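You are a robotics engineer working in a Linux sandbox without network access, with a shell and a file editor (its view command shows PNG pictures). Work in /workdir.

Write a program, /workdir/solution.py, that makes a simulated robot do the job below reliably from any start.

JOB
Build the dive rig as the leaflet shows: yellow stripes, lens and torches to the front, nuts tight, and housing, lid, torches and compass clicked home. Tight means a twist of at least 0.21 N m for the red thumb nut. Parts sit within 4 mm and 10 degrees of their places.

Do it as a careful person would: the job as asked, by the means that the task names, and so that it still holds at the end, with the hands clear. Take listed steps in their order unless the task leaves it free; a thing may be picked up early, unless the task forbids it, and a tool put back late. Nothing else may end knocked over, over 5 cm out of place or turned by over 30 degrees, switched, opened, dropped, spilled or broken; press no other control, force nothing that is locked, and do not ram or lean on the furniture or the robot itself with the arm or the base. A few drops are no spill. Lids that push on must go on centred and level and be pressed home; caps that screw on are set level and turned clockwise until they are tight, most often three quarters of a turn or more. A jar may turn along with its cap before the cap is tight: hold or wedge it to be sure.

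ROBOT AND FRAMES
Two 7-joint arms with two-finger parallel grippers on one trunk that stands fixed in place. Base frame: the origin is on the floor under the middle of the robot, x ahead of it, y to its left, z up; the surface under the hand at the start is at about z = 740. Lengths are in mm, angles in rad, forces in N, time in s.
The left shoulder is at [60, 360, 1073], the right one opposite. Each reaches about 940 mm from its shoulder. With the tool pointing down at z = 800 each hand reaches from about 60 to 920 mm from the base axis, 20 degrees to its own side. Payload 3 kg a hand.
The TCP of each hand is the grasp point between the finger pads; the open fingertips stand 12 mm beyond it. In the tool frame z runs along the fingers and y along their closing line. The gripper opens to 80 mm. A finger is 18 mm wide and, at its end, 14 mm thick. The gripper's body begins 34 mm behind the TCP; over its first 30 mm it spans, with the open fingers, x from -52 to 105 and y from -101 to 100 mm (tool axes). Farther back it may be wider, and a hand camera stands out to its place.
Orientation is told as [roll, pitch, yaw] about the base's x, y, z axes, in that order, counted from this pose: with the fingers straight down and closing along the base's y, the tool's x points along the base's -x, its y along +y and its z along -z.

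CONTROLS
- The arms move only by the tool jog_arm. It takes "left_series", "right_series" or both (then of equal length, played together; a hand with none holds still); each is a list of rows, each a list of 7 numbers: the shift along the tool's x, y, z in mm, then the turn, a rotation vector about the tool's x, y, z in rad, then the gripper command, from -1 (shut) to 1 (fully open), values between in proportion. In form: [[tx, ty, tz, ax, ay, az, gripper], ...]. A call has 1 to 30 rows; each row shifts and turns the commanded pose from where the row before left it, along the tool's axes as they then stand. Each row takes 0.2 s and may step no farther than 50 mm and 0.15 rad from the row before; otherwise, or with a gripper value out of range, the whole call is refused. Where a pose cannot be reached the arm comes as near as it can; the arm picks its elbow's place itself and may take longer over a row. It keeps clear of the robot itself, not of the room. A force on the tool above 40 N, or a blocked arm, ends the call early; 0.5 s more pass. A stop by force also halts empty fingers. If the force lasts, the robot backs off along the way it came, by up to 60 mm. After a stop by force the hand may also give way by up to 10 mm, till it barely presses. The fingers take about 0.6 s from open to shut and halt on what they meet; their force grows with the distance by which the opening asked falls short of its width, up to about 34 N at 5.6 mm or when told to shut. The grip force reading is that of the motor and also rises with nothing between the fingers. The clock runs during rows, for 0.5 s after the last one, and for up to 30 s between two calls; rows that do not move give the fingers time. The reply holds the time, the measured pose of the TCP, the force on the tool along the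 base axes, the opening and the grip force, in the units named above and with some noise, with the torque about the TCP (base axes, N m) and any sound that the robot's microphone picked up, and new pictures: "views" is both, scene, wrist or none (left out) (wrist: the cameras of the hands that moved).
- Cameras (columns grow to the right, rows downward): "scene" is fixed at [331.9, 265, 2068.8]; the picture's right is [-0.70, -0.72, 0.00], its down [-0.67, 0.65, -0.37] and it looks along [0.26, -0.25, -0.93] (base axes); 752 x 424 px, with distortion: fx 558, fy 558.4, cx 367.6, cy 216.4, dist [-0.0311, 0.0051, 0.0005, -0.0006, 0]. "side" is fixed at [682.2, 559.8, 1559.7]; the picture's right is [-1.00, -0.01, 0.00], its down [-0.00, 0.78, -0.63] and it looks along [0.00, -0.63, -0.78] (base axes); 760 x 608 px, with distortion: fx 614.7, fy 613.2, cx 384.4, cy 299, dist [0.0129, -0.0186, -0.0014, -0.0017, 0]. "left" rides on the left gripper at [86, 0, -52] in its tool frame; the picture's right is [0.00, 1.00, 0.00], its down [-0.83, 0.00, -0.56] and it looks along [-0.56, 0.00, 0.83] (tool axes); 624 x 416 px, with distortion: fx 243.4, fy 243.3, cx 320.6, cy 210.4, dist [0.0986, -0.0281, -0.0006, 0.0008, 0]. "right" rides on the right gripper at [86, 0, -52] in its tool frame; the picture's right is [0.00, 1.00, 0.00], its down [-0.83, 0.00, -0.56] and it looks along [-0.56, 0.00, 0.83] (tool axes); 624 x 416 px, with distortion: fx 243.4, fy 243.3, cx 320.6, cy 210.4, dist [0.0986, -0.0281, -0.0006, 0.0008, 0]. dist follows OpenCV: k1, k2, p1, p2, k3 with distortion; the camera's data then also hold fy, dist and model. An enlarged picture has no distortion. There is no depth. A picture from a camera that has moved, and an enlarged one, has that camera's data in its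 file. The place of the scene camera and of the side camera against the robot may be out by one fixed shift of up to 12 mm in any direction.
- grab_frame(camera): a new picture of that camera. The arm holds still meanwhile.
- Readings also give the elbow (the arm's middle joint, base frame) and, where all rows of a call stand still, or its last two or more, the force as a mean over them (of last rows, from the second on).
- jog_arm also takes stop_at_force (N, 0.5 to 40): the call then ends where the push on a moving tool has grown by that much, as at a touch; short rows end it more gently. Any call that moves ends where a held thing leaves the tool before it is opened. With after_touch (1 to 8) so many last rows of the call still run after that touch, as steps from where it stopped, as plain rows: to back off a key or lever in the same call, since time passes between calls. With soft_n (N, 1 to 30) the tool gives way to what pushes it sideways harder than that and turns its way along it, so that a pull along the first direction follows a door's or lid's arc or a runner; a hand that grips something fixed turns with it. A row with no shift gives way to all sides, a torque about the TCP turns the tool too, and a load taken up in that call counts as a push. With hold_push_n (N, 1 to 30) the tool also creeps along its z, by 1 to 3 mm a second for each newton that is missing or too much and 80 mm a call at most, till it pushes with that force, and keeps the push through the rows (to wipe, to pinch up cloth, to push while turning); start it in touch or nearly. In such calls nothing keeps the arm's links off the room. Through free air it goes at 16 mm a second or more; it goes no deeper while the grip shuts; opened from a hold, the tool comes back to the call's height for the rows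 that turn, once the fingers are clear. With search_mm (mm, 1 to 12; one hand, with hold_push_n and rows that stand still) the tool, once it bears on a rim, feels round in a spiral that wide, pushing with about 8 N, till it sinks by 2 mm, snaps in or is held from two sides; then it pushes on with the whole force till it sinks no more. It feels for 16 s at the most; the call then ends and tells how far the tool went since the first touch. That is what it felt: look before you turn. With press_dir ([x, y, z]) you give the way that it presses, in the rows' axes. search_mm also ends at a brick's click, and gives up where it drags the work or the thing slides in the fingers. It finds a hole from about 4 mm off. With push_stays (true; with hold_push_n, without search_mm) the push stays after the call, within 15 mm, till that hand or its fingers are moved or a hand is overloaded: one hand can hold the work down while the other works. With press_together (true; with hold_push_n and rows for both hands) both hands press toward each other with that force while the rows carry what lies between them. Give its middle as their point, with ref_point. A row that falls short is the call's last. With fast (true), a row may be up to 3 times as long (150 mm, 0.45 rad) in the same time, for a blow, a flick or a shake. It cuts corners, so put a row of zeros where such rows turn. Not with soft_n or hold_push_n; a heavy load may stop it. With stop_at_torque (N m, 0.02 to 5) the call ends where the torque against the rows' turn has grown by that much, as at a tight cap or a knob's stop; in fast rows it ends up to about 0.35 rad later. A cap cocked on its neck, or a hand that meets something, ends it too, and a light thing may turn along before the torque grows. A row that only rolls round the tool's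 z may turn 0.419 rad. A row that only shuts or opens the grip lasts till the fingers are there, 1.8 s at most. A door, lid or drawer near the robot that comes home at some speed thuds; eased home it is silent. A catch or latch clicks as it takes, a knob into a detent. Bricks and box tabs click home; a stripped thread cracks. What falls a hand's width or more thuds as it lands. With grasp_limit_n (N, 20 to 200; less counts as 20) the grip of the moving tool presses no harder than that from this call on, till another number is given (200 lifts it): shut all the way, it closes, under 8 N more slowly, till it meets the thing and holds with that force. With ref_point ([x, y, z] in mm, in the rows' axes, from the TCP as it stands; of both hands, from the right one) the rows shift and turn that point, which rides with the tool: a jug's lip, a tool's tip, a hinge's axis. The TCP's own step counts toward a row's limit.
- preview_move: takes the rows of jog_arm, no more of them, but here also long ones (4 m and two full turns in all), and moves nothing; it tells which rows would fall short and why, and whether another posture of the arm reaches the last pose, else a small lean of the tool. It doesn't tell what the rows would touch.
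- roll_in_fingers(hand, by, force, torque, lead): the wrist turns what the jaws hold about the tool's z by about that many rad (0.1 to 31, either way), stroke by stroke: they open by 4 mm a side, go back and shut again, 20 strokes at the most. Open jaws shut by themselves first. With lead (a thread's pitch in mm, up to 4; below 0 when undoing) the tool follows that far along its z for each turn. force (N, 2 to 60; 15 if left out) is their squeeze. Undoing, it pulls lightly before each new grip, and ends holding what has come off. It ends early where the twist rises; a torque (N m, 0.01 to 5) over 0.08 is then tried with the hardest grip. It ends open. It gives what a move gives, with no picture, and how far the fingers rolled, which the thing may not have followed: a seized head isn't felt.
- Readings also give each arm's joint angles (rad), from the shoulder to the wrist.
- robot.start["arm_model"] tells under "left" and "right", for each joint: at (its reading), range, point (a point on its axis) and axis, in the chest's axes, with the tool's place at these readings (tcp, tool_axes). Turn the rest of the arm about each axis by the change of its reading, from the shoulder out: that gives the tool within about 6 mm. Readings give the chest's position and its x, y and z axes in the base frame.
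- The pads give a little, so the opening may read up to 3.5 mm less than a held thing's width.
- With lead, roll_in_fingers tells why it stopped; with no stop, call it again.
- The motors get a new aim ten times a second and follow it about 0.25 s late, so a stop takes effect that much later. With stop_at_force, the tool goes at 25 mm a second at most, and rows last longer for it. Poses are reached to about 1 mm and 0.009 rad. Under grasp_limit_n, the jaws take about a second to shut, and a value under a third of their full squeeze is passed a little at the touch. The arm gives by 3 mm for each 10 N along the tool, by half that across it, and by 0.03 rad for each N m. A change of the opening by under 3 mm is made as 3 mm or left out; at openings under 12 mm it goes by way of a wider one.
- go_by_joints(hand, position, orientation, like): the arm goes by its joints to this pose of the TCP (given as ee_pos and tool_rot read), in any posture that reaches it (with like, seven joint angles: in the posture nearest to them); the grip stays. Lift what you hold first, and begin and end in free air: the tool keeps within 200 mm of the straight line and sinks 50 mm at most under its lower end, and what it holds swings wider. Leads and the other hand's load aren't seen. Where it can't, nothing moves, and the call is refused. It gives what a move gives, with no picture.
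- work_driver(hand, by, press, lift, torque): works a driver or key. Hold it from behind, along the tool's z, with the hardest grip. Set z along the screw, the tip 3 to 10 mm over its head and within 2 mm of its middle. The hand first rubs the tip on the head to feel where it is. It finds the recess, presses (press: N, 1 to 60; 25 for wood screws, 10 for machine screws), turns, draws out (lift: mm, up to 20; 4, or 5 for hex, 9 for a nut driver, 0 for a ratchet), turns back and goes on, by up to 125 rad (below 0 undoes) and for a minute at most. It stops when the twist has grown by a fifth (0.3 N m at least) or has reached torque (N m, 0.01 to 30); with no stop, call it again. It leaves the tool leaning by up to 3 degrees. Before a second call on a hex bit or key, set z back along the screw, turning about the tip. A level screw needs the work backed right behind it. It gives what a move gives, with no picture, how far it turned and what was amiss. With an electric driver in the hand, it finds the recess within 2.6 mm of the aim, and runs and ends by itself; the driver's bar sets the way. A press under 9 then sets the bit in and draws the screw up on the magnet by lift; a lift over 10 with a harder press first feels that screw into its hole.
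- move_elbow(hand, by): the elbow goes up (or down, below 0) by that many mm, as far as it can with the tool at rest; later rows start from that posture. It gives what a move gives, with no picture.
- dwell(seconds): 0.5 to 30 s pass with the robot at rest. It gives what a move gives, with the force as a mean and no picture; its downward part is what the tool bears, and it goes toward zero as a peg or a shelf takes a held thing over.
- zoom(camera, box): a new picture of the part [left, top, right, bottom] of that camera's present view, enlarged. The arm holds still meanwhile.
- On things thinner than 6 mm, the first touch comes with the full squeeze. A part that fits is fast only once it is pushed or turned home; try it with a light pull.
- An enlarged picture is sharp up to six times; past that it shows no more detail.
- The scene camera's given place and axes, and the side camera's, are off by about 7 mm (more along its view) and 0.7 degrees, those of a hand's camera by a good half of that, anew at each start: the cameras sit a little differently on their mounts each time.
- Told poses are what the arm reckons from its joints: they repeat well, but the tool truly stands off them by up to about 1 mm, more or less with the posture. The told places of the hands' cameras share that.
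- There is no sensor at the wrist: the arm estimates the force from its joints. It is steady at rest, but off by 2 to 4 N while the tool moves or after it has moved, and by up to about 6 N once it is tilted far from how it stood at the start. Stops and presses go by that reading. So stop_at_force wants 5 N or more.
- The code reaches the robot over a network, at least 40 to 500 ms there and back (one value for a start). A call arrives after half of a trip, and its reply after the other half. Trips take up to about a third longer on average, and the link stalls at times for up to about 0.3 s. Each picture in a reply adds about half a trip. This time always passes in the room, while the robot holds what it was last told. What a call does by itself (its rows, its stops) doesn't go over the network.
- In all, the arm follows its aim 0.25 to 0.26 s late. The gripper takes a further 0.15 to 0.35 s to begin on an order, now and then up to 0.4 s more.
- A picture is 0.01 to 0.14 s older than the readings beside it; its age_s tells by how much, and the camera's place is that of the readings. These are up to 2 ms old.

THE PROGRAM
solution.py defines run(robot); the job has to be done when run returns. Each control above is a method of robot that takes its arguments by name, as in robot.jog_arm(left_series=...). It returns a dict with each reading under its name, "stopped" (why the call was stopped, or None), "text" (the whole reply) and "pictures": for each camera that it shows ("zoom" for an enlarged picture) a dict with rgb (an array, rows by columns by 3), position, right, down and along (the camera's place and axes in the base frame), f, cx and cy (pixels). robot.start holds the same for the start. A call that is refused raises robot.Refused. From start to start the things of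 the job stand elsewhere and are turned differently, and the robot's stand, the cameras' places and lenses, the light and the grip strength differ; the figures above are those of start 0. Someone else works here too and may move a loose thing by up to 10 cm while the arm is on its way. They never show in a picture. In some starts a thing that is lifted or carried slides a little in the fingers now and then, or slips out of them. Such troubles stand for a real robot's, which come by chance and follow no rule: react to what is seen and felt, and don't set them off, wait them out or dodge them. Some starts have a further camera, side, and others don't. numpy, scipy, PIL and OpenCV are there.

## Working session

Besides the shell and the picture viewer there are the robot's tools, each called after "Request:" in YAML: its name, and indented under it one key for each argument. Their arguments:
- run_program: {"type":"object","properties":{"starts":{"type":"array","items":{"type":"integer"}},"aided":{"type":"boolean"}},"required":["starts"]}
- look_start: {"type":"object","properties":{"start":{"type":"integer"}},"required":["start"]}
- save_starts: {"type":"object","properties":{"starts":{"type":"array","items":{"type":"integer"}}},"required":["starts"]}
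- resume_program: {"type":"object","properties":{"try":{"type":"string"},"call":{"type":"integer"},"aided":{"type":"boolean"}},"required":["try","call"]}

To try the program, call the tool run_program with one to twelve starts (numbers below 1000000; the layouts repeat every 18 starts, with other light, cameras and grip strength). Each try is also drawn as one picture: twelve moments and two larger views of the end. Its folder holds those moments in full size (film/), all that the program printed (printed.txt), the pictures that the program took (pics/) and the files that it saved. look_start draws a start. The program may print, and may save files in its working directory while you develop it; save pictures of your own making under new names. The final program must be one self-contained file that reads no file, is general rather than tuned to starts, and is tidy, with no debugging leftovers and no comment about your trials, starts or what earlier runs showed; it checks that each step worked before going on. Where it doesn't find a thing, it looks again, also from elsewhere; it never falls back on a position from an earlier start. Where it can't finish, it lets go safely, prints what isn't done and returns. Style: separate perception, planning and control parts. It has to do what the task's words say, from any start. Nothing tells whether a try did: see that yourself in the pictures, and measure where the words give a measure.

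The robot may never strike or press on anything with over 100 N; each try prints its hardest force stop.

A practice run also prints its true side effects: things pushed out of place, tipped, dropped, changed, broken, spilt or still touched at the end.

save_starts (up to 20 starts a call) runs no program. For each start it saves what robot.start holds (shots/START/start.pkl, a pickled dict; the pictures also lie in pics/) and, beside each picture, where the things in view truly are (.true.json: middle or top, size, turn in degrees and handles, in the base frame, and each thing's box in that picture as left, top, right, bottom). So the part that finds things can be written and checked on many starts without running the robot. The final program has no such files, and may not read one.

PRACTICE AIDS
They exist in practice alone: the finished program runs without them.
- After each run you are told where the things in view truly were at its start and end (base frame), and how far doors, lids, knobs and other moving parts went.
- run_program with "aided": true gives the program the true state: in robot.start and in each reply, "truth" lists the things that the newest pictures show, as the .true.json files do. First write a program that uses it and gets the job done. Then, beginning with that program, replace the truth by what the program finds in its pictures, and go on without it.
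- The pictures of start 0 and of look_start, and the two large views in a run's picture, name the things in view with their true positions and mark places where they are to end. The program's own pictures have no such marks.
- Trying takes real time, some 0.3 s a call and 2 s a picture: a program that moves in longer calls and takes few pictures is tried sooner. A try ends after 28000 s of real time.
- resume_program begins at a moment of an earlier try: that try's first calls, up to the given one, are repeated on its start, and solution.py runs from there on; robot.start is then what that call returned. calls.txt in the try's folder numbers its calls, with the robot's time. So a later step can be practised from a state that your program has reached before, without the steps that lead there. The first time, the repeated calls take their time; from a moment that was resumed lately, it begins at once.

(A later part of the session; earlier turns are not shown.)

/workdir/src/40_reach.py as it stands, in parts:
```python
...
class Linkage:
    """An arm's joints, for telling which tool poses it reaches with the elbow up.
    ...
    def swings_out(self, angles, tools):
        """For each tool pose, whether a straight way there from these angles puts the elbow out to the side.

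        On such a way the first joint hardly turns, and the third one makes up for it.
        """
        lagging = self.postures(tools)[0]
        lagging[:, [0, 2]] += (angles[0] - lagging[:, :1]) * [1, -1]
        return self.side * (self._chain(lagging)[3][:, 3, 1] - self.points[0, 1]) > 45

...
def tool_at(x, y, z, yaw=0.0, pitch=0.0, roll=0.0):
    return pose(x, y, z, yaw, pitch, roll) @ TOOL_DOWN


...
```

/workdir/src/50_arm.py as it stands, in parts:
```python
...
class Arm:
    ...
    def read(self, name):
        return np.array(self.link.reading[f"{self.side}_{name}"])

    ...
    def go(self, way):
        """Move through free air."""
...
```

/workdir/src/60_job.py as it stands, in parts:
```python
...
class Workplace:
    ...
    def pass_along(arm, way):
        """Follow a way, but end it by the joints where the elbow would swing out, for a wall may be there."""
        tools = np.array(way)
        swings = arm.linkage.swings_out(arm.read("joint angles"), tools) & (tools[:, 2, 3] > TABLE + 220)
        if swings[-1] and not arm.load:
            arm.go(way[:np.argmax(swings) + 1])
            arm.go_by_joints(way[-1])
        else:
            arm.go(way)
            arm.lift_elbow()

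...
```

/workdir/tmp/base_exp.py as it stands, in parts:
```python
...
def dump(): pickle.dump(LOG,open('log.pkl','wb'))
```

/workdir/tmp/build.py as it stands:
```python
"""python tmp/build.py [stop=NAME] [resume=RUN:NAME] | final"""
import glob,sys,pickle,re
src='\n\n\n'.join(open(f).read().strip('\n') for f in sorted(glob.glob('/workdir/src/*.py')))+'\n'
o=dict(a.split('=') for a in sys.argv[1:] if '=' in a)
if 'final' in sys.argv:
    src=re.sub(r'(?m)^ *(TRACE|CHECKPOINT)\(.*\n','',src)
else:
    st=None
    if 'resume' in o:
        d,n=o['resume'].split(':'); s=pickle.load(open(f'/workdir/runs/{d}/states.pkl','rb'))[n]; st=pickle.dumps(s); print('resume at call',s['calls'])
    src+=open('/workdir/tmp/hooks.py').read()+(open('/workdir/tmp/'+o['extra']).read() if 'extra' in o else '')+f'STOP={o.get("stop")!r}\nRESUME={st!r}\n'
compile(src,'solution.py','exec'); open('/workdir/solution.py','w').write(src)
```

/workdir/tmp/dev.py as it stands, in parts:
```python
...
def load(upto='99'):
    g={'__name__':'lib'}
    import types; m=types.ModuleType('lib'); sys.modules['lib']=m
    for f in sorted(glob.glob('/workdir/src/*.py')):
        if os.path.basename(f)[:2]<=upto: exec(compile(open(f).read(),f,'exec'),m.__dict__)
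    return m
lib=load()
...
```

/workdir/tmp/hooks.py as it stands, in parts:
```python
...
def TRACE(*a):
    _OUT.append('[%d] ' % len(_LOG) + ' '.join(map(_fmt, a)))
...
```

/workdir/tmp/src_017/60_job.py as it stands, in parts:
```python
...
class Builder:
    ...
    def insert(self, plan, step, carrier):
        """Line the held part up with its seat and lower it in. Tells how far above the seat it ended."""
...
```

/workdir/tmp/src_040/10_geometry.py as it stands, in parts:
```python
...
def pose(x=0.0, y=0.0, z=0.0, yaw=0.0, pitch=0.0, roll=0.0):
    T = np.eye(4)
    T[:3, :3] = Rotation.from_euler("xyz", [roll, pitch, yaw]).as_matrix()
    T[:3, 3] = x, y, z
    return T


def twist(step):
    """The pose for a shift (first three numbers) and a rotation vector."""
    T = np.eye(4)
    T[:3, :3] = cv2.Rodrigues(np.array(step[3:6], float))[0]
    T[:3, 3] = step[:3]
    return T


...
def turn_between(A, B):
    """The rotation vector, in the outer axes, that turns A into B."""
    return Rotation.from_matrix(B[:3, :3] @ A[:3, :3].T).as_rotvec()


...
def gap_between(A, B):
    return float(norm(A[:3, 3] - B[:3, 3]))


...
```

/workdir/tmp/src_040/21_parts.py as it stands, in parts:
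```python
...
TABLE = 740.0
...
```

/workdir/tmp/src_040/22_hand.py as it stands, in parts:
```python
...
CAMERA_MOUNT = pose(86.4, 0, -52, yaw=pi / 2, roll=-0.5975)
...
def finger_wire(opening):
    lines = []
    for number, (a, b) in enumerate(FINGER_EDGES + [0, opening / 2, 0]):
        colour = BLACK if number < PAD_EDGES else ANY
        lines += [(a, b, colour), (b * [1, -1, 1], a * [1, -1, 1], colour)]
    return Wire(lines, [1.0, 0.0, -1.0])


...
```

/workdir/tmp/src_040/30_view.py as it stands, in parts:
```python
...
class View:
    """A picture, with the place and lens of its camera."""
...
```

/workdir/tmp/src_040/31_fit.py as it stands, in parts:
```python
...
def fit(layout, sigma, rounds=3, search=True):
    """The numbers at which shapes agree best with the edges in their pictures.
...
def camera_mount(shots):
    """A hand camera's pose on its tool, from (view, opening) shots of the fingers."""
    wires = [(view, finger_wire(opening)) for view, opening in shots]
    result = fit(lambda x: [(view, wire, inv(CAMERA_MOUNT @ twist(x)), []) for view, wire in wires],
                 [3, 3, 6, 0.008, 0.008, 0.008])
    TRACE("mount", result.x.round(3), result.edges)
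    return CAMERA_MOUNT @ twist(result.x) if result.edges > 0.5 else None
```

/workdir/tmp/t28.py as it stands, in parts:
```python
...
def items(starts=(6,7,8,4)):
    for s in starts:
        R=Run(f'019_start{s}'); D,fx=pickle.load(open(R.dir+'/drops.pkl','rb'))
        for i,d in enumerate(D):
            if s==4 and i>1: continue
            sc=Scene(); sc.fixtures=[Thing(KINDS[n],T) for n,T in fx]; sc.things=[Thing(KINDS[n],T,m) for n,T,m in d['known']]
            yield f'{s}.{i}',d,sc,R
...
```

```bash
cd /workdir && sed -n '1,145p' src/31_fit.py; cat runs/044_start103/pics/006_zoom.json; echo; cat runs/044_start104/pics/005_zoom.json; echo; grep -h " mount \[" runs/0[2-4]*/trace.txt | grep -v "0\.2[0-9]$" | sed 's/.*mount \[//; s/\]//' | python3 -c "
import sys,numpy as np
np.set_printoptions(precision=3,suppress=True,linewidth=200)
a=np.unique(np.array([list(map(float,l.split())) for l in sys.stdin]),axis=0);print(len(a),'mean',a.mean(0),'\nsd',a.std(0),'\nmin',a.min(0),'\nmax',a.max(0)); print(np.sort(a[:,2]).round(1)); print(np.sort(a[:,6])[:20])"
```

```text
# ----------------------------------------------------------------------------
# Perception: fitting shapes to pictures
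# ----------------------------------------------------------------------------

@dataclass
class Fit:
    """Fitted numbers, with the shares of edges and of colours that agree."""
    x: np.ndarray
    edges: float
    colours: float
    count: int
    in_picture: float
    pose: np.ndarray = None

    @property
    def score(self):
        return self.edges * self.colours

    @property
    def evidence(self):
        """Of two fits that agree equally well, this favours the one that explains more."""
        return (self.score - 0.4) * self.count

    @property
    def sure(self):
        """Whether the fit is good enough to tell a thing from anything else."""
        return self.count > 20 and self.score > (0.42 if self.count > 400 else 0.5)

    @property
    def holds(self):
        """Whether the fit is good enough for a thing that is expected there."""
        return self.edges > 0.42 and (self.colours > 0.5 or self.score > 0.3) and self.count > 30


def best_of(fits):
    return max(fits, key=lambda result: result.score)


def leverage(slopes):
    """Weights for edges that give more say to those that tell what few others do."""
    solved = np.linalg.solve(slopes.T @ slopes + 4 * np.eye(slopes.shape[1]), slopes.T)
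    say = np.abs(np.einsum("ij,ji->i", slopes, solved)) ** 0.7 + 1e-9
    return say / say.sum()


def coarse_step(sightings, slopes, x, sigma):
    """The best of many trial steps, from wide to narrow, for edges that move linearly."""
    rng = np.random.default_rng(0)
    chosen = [thinned(np.arange(len(s.uv)), 320 // len(sightings) + 20) for s in sightings]
    J = np.concatenate([slope[c] for slope, c in zip(slopes, chosen)]) * sigma
    strength = np.concatenate([s.strength[c] for s, c in zip(sightings, chosen)])
    reach, rows, say = sightings[0].reach, np.arange(len(J)), leverage(J)
    best, scale = np.zeros((1, len(x))), 1.2
    swing = float(np.sqrt((J ** 2).sum(axis=1).mean()))
    while True:
        width = max(0.2 * scale * swing, 1.0)
        table = gaussian_filter1d(strength, width, axis=1, mode="constant") * width * 2.5
        table = np.pad(np.minimum(table, 1), ((0, 0), (1, 1)))
        trials = np.r_[best, best[rng.integers(len(best), size=2000)]
                       + scale * rng.standard_normal((2000, len(x)))]
        column = np.clip(np.rint(trials @ J.T).astype(int) + reach + 1, 0, 2 * reach + 2)
        score = table[rows, column] @ say - 0.002 * ((trials + x / sigma) ** 2).sum(axis=1)
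        best = trials[np.argsort(-score)[:40]]
        if scale * swing < 1.5:
            return best[0] * sigma
        scale *= 0.55


def fit(layout, sigma, rounds=3, search=True):
    """The numbers at which shapes agree best with the edges in their pictures.

    layout(x) lists (view, shape, pose, blockers) as Sighting takes them; sigma
    tells how far each number may be from zero.
    """
    sigma = np.asarray(sigma, float)
    x = np.zeros(len(sigma))
    for turn in range(rounds):
        sightings = [Sighting(*entry) for entry in layout(x)]
        used = [k for k, s in enumerate(sightings) if len(s.uv) > 3]
        sightings = [sightings[k] for k in used]
        if not sightings:
            return Fit(x, 0.0, 0.0, 0, 0.0)
        probes = [layout(x + 0.01 * step) for step in np.diag(sigma)]
        slopes = [np.column_stack([s.shifts(p[k][2]) for p in probes]) / (0.01 * sigma)
                  for k, s in zip(used, sightings)]
        J = np.concatenate(slopes)
        wide = search and turn < 2
        narrow = 1.0 if turn == 0 else 0.3
        swing = np.percentile(norm(J * sigma, axis=1), 80)
        for s in sightings:
            s.scan(int(np.clip(2.5 * narrow * swing, 7, 90)) if wide else 7)
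        step = coarse_step(sightings, slopes, x * narrow, sigma * narrow) if wide else 0 * x
        for width in (2.0, 1.5, 1.2, 1.0, 1.0, 0.8, 0.8, 0.8):
            found = [s.nearest(slope @ step, width) for s, slope in zip(sightings, slopes)]
            off, weight = (np.concatenate(c) for c in zip(*found))
            H = J.T @ (J * weight[:, None]) + np.diag(4 / sigma ** 2)
            step = step + np.linalg.solve(H, J.T @ (weight * off) - 4 * (x + step) / sigma ** 2)
        x = x + step
    match, count = np.concatenate([s.colour_matches() for s in sightings]).T
    count = np.minimum(count, 15)
    return Fit(x, float(weight @ leverage(J * sigma) / 0.85), float(match @ count / max(count.sum(), 1)),
               len(weight), max(s.in_picture for s in sightings))


def fit_pose(views, bodies, sigma, others=(), frame=None, **options):
    """Refine the pose of the first of some (shape, pose) bodies that move as one.

    sigma is given for shifts along and turns about the axes of frame (if left
    out, the first body's axes at its middle). others are bodies that may hide them.
    """
    shape, guess = bodies[0]
    frame = guess @ pose(*shape.middle) if frame is None else frame
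    sigma = np.asarray(sigma, float)
    free = sigma > 0
    cameras = [inv(view.pose) for view in views]
    blockers = [[(s, C @ T) for s, T in list(others) + view.blockers] for view, C in zip(views, cameras)]

    def motion(x):
        step = np.zeros(6)
        step[free] = x
        return frame @ twist(step) @ inv(frame)

    def layout(x):
        entries = []
        for view, C, fixed in zip(views, cameras, blockers):
            moved = [(s, C @ motion(x) @ T) for s, T in bodies]
            entries += [(view, *body, fixed + moved[:k] + moved[k + 1:]) for k, body in enumerate(moved)]
        return entries

    result = fit(layout, sigma[free], **options)
    result.pose = motion(result.x) @ guess
    return result


def camera_mount(shots):
    """A hand camera's pose on its tool, from (view, opening) shots of the fingers."""
    wires = [(view, finger_wire(opening)) for view, opening in shots]
    result = fit(lambda x: [(view, wire, inv(CAMERA_MOUNT @ twist(x)), []) for view, wire in wires],
                 [3, 3, 6, 0.008, 0.008, 0.008])
    TRACE("mount", result.x.round(3), result.edges)
    return CAMERA_MOUNT @ twist(result.x) if result.edges > 0.5 else None
{"position": [537.3, 329.7, 1150.1], "right": [0.0026, 1.0, 0.0017], "down": [0.9304, -0.0031, 0.3664], "along": [0.3664, 0.0007, -0.9304], "f": 428.9, "cx": 313.4, "cy": 62.8, "age_s": 0.028}
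{"position": [536.5, 329.9, 1149.5], "right": [0.0036, 1.0, 0.0018], "down": [0.9291, -0.0039, 0.3697], "along": [0.3697, 0.0003, -0.9292], "f": 428.9, "cx": 313.4, "cy": 62.8, "age_s": 0.097}
138 mean [ 0.231 -0.84  -0.254 -0.     0.001 -0.001  0.962] 
sd [2.115 2.262 4.873 0.003 0.004 0.004 0.017] 
min [ -4.44   -7.558 -10.179  -0.007  -0.009  -0.009   0.89 ] 
max [ 4.755  4.538 13.883  0.008  0.01   0.008  1.01 ]
[-10.2 -10.1 -10.1  -9.9  -9.5  -8.7  -7.4  -7.4  -7.3  -7.   -7.   -6.8  -6.3  -6.3  -6.1  -5.8  -5.5  -5.5  -5.5  -5.3  -5.1  -5.1  -5.1  -5.1  -5.   -5.   -5.   -4.9  -4.9  -4.7  -4.2  -3.9  -3.8
  -3.8  -3.7  -3.7  -3.7  -3.5  -3.5  -3.5  -3.3  -3.3  -3.2  -3.   -2.8  -2.8  -2.7  -2.6  -2.6  -2.4  -2.4  -2.4  -2.3  -1.9  -1.9  -1.8  -1.8  -1.7  -1.7  -1.7  -1.4  -1.2  -1.1  -1.   -1.   -0.6
  -0.2  -0.1  -0.1  -0.1  -0.1   0.    0.1   0.2   0.2   0.2   0.2   0.4   0.6   0.7   0.7   0.7   0.8   0.8   0.9   1.    1.2   1.2   1.4   1.5   1.6   1.7   1.8   1.9   1.9   1.9   2.1   2.2   2.2
   2.4   2.4   2.8   3.    3.1   3.2   3.2   3.7   3.8   3.8   3.8   4.    4.1   4.1   4.4   4.5   4.8   4.9   5.2   5.2   5.2   5.4   5.5   5.5   5.5   5.7   6.    6.3   6.9   7.9   8.6   8.6   8.9
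   9.    9.7  10.1  10.1  10.2  13.9]
[0.89 0.92 0.93 0.93 0.93 0.93 0.94 0.94 0.94 0.94 0.94 0.94 0.94 0.94 0.94 0.94 0.94 0.94 0.94 0.94]
```

```bash
cd /workdir && python3 - <<'E'
import pickle,numpy as np
np.set_printoptions(precision=2,suppress=True,linewidth=200)
o=pickle.load(open('tmp/readings44.pkl','rb'))['runs/044_start102']
for i,n,r,k in o['R'][-16:]: print(i,n,np.round(r['right_ee_pos']),np.round(r['right_elbow']),np.array(r['right_joint angles']))
E
```

```text
661 jog_arm [ 472. -133.  896.] [ 136. -301. 1385.] [ 1.39  0.06 -0.87  2.62 -0.2   0.3   0.69]
662 jog_arm [ 473. -134.  895.] [ 136. -299. 1385.] [ 1.38  0.07 -0.87  2.62 -0.19  0.3   0.68]
663 jog_arm [ 473. -134.  895.] [ 136. -299. 1385.] [ 1.38  0.07 -0.87  2.62 -0.19  0.3   0.68]
664 jog_arm [ 473. -134.  940.] [ 126. -356. 1393.] [ 1.36 -0.11 -0.88  2.59 -0.42  0.46  0.84]
665 jog_arm [ 469. -133.  948.] [ 129. -343. 1392.] [ 1.43 -0.07 -0.93  2.48 -0.09  0.72  0.57]
668 jog_arm [471.   0. 940.] [ 127. -231. 1366.] [ 1.52  0.24 -0.81  2.21  0.26  0.77  0.53]
671 jog_arm [470.  46. 947.] [ 126. -206. 1353.] [ 1.51  0.32 -0.75  2.09  0.29  0.83  0.58]
674 jog_arm [470. -45. 947.] [ 129. -270. 1379.] [ 1.49  0.13 -0.83  2.31  0.14  0.76  0.56]
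677 jog_arm [470. 135. 948.] [ 132. -155. 1317.] [ 1.47  0.51 -0.67  1.81  0.38  0.95  0.64]
678 move_elbow [471. 135. 948.] [ 152. -172. 1324.] [ 1.29  0.46 -0.46  1.82  0.24  0.92  0.72]
681 jog_arm [ 471. -134.  948.] [ 125. -336. 1392.] [ 1.12 -0.05 -0.62  2.48 -0.04  0.71  0.53]
684 jog_arm [ 471. -133.  948.] [ 125. -336. 1392.] [ 1.12 -0.05 -0.62  2.48 -0.04  0.71  0.53]
685 jog_arm [ 471. -133.  948.] [ 125. -336. 1392.] [ 1.12 -0.05 -0.62  2.48 -0.04  0.71  0.53]
686 jog_arm [ 449. -248.  996.] [  63. -449. 1387.] [ 0.97 -0.42 -0.69  2.62 -0.34  0.88  0.54]
687 go_by_joints [ 420. -400. 1060.] [ -41. -351. 1384.] [-0.1  -0.57 -0.01  2.65 -0.    1.05 -0.11]
688 jog_arm [ 420. -400. 1060.] [ -40. -351. 1384.] [-0.1  -0.57 -0.01  2.65 -0.01  1.06 -0.1 ]
```

```bash
cd /workdir && python3 - <<'E'
def sub(f,a,b):
    s=open(f).read(); assert s.count(a)==1,(f,a,s.count(a)); open(f,'w').write(s.replace(a,b))
sub('src/31_fit.py','''    wires = [(view, finger_wire(opening)) for view, opening in shots]
    result = fit(lambda x: [(view, wire, inv(CAMERA_MOUNT @ twist(x)), []) for view, wire in wires],
                 [3, 3, 6, 0.008, 0.008, 0.008])
    TRACE("mount", result.x.round(3), result.edges)
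    return CAMERA_MOUNT @ twist(result.x) if result.edges > 0.5 else None
''','''    def fit_from(guess):
        result = fit(lambda x: [(view, wire, inv(guess @ twist(x)), []) for view, wire in wires],
                     [3, 3, 6, 0.008, 0.008, 0.008])
        return replace(result, pose=guess @ twist(result.x))

    wires = [(view, finger_wire(opening)) for view, opening in shots]
    for offset in sorted(product((0, 5, -5), (0, 5, -5), (0, 8, -8, 16, -16)), key=lambda shift: norm(shift * spread)):
        pass
''')
s=open('src/31_fit.py').read()
i=s.index('    for offset in sorted(product((0, 5, -5)')
s=s[:i]+'''    for offset in product((0, 6, -6), (0, 6, -6), (0, 8, -8, 16, -16)):
        best = fit_from(CAMERA_MOUNT @ pose(*offset))
        TRACE("mount", offset, best.x.round(3), best.edges)
        if best.edges > 0.75:
            return best.pose
    return None
'''
s=s.replace('best = fit_from(CAMERA_MOUNT @ pose(*offset))','found = fit_from(CAMERA_MOUNT @ pose(*offset))').replace('TRACE("mount", offset, best.x.round(3), best.edges)','TRACE("mount", offset, found.x.round(3), found.edges)').replace('''        if best.edges > 0.75:
            return best.pose''','''        if found.edges > 0.75:
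            return found.pose''')
open('src/31_fit.py','w').write(s)
sub('src/40_reach.py','''        lagging[:, [0, 2]] += (angles[0] - lagging[:, :1]) * [1, -1]
''','''        lag = angles[0] - lagging[:, 0]
        lagging[:, :3] = np.c_[lagging[:, 0] + lag, lagging[:, 1] / np.maximum(np.cos(lag), 0.5), lagging[:, 2] - lag]
''')
sub('src/60_job.py','''        swings = arm.linkage.swings_out(arm.read("joint angles"), tools) & (tools[:, 2, 3] > TABLE + 220)
        if swings[-1] and not arm.load:
            arm.go(way[:np.argmax(swings) + 1])
''','''        swings, high = arm.linkage.swings_out(arm.read("joint angles"), tools), tools[:, 2, 3] > TABLE + 220
        if swings[-1] and high[-1] and not arm.load:
            arm.go(way[:np.argmax(high & np.r_[swings[1:], True]) + 1])
''')
E
tail -22 src/31_fit.py
cat > tmp/t76.py <<'E'
import pickle,sys,os,glob,time,numpy as np
sys.path.insert(0,'tmp')
from dev import *
np.set_printoptions(precision=3,suppress=True,linewidth=200)
def shots_of(d):
    S,L,_=pickle.load(open(d+'/log.pkl','rb')); out={}; last=S
    for n,k,r in L[:40]:
        if n=='zoom' and k['box']==[135,235,505,415]:
            h=k['camera']; p=dict(r['pictures']['zoom']); p['rgb']=cv2.imdecode(p['rgb'],1); s=out.setdefault(h,[])
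            if len(s)<2: s.append((p,((60,20)[len(s)]+last[h+'_width'])/2))
        if 'left_width' in r: last=r
    return out
if not os.path.exists('tmp/calshots.pkl'):
    A={}
    for d in sorted(glob.glob('runs/044*')+glob.glob('runs/037*')+glob.glob('runs/028*')+glob.glob('runs/024*')):
        if os.path.exists(d+'/log.pkl'):
            for h,s in shots_of(d).items(): A[d[5:],h]=s
    pickle.dump(A,open('tmp/calshots.pkl','wb'))
A=pickle.load(open('tmp/calshots.pkl','rb')); log=[]; lib.TRACE=lambda *a:log.append(a); M0=lib.CAMERA_MOUNT.copy(); rng=np.random.default_rng(1)
bad=n=0; tries=[]; errs=[]; E=[]
for key,s in A.items():
    shots=[(View(p),o) for p,o in s]; lib.CAMERA_MOUNT=M0; log.clear(); t=time.time(); M=camera_mount(shots)
    if len(log)>1 or M is None:
        print(key,'%.1fs'%(time.time()-t),None if M is None else (inv(M0)@M)[:3,3]); [print('   ',*l) for l in log[:6]]
    for _ in range(4):
        off=rng.standard_normal(3)*[2.2,2.2,4.9]*2; lib.CAMERA_MOUNT=M0.copy(); lib.CAMERA_MOUNT[:3,3]=(M@pose(*-off))[:3,3]; log.clear()
        M2=camera_mount(shots); n+=1; tries.append(len(log)); E+=[l[-1] for l in log]
        if M2 is None: bad+=1; print('  miss',key,off.round(1),max(l[-1] for l in log))
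        else: errs.append((gap_between(M,M2),norm(turn_between(M,M2)),log[-1][-1]))
errs=np.array(errs); print(n,'bad',bad,'tries',np.bincount(tries)); print(np.percentile(errs,[0,50,95,99,100],axis=0)); print(np.histogram(E,np.arange(0,1.11,.1))[0])
E
timeout 570 python3 tmp/t76.py
```

```text
            entries += [(view, *body, fixed + moved[:k] + moved[k + 1:]) for k, body in enumerate(moved)]
        return entries

    result = fit(layout, sigma[free], **options)
    result.pose = motion(result.x) @ guess
    return result


def camera_mount(shots):
    """A hand camera's pose on its tool, from (view, opening) shots of the fingers."""
    def fit_from(guess):
        result = fit(lambda x: [(view, wire, inv(guess @ twist(x)), []) for view, wire in wires],
                     [3, 3, 6, 0.008, 0.008, 0.008])
        return replace(result, pose=guess @ twist(result.x))

    wires = [(view, finger_wire(opening)) for view, opening in shots]
    for offset in product((0, 6, -6), (0, 6, -6), (0, 8, -8, 16, -16)):
        found = fit_from(CAMERA_MOUNT @ pose(*offset))
        TRACE("mount", offset, found.x.round(3), found.edges)
        if found.edges > 0.75:
            return found.pose
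    return None
('044_start103', 'left') 0.2s [ 4.465 -6.185 11.139]
    mount (0, 0, 0) [-0.818 -2.88   0.015  0.009 -0.002 -0.011] 0.24911981909494388
    mount (0, 0, 8) [ 4.465 -6.185  3.139  0.002  0.001  0.006] 0.9890479754865952
284 bad 0 tries [  0 258   5  11   1   4   0   0   0   0   0   0   0   0   0   0   1   0   2   0   0   0   0   0   0   0   0   0   0   0   0   1   1]
[[0.005 0.    0.878]
 [0.062 0.001 0.96 ]
 [0.127 0.001 0.984]
 [0.155 0.001 1.002]
 [0.207 0.002 1.003]]
[  2  65  62  26   1   0   0   0   4 276   4]
```

```bash
cd /workdir && sed -i 's/if found.edges > 0.75:/if found.edges > 0.65:/' src/31_fit.py && cat > tmp/t77.py <<'E'
import pickle,sys,numpy as np
sys.path.insert(0,'tmp')
from dev import *
o=pickle.load(open('tmp/readings44.pkl','rb'))['runs/044_start102']; S=o['S']
chest=pose(*S['chest position']); chest[:3,:3]=np.transpose(S['chest axes']); L=Linkage(S['arm_model']['right'],chest)
a=np.array([1.12,-0.05,-0.62,2.48,-0.04,0.71,0.53]); P=np.linspace([471,-133,948],[420,-400,1060],15)
print([(int(p[1]),bool(s)) for p,s in zip(P,L.swings_out(a,np.array([tool_at(*p) for p in P])))])
print(L.swings_out(np.array([-0.1,-0.57,-0.01,2.65,0,1.05,-0.1]),np.array([tool_at(420,-400,1060),tool_at(610,-330,1080,pitch=.22),tool_at(610,-110,1080,pitch=.22)])))
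E
python3 tmp/t77.py; python3 tmp/build.py final && python3 tmp/lint.py; python3 tmp/build.py
```

```text
[(-133, False), (-152, False), (-171, False), (-190, False), (-209, True), (-228, True), (-247, True), (-266, True), (-285, True), (-304, True), (-323, True), (-342, True), (-361, True), (-380, True), (-400, True)]
[False False False]
attrs never read set()
long []
lines 2804 trail []
3blank []
[(2046, '                print(f"Warning: {line}.")'), (2762, '                print(f"Trying again: {trouble}.")'), (2799, '        print(f"Stopping: {trouble}.")'), (2803, '    print(f"Not done: {\', \'.join(missing)}." if missing else "The rig is built.")')]
```

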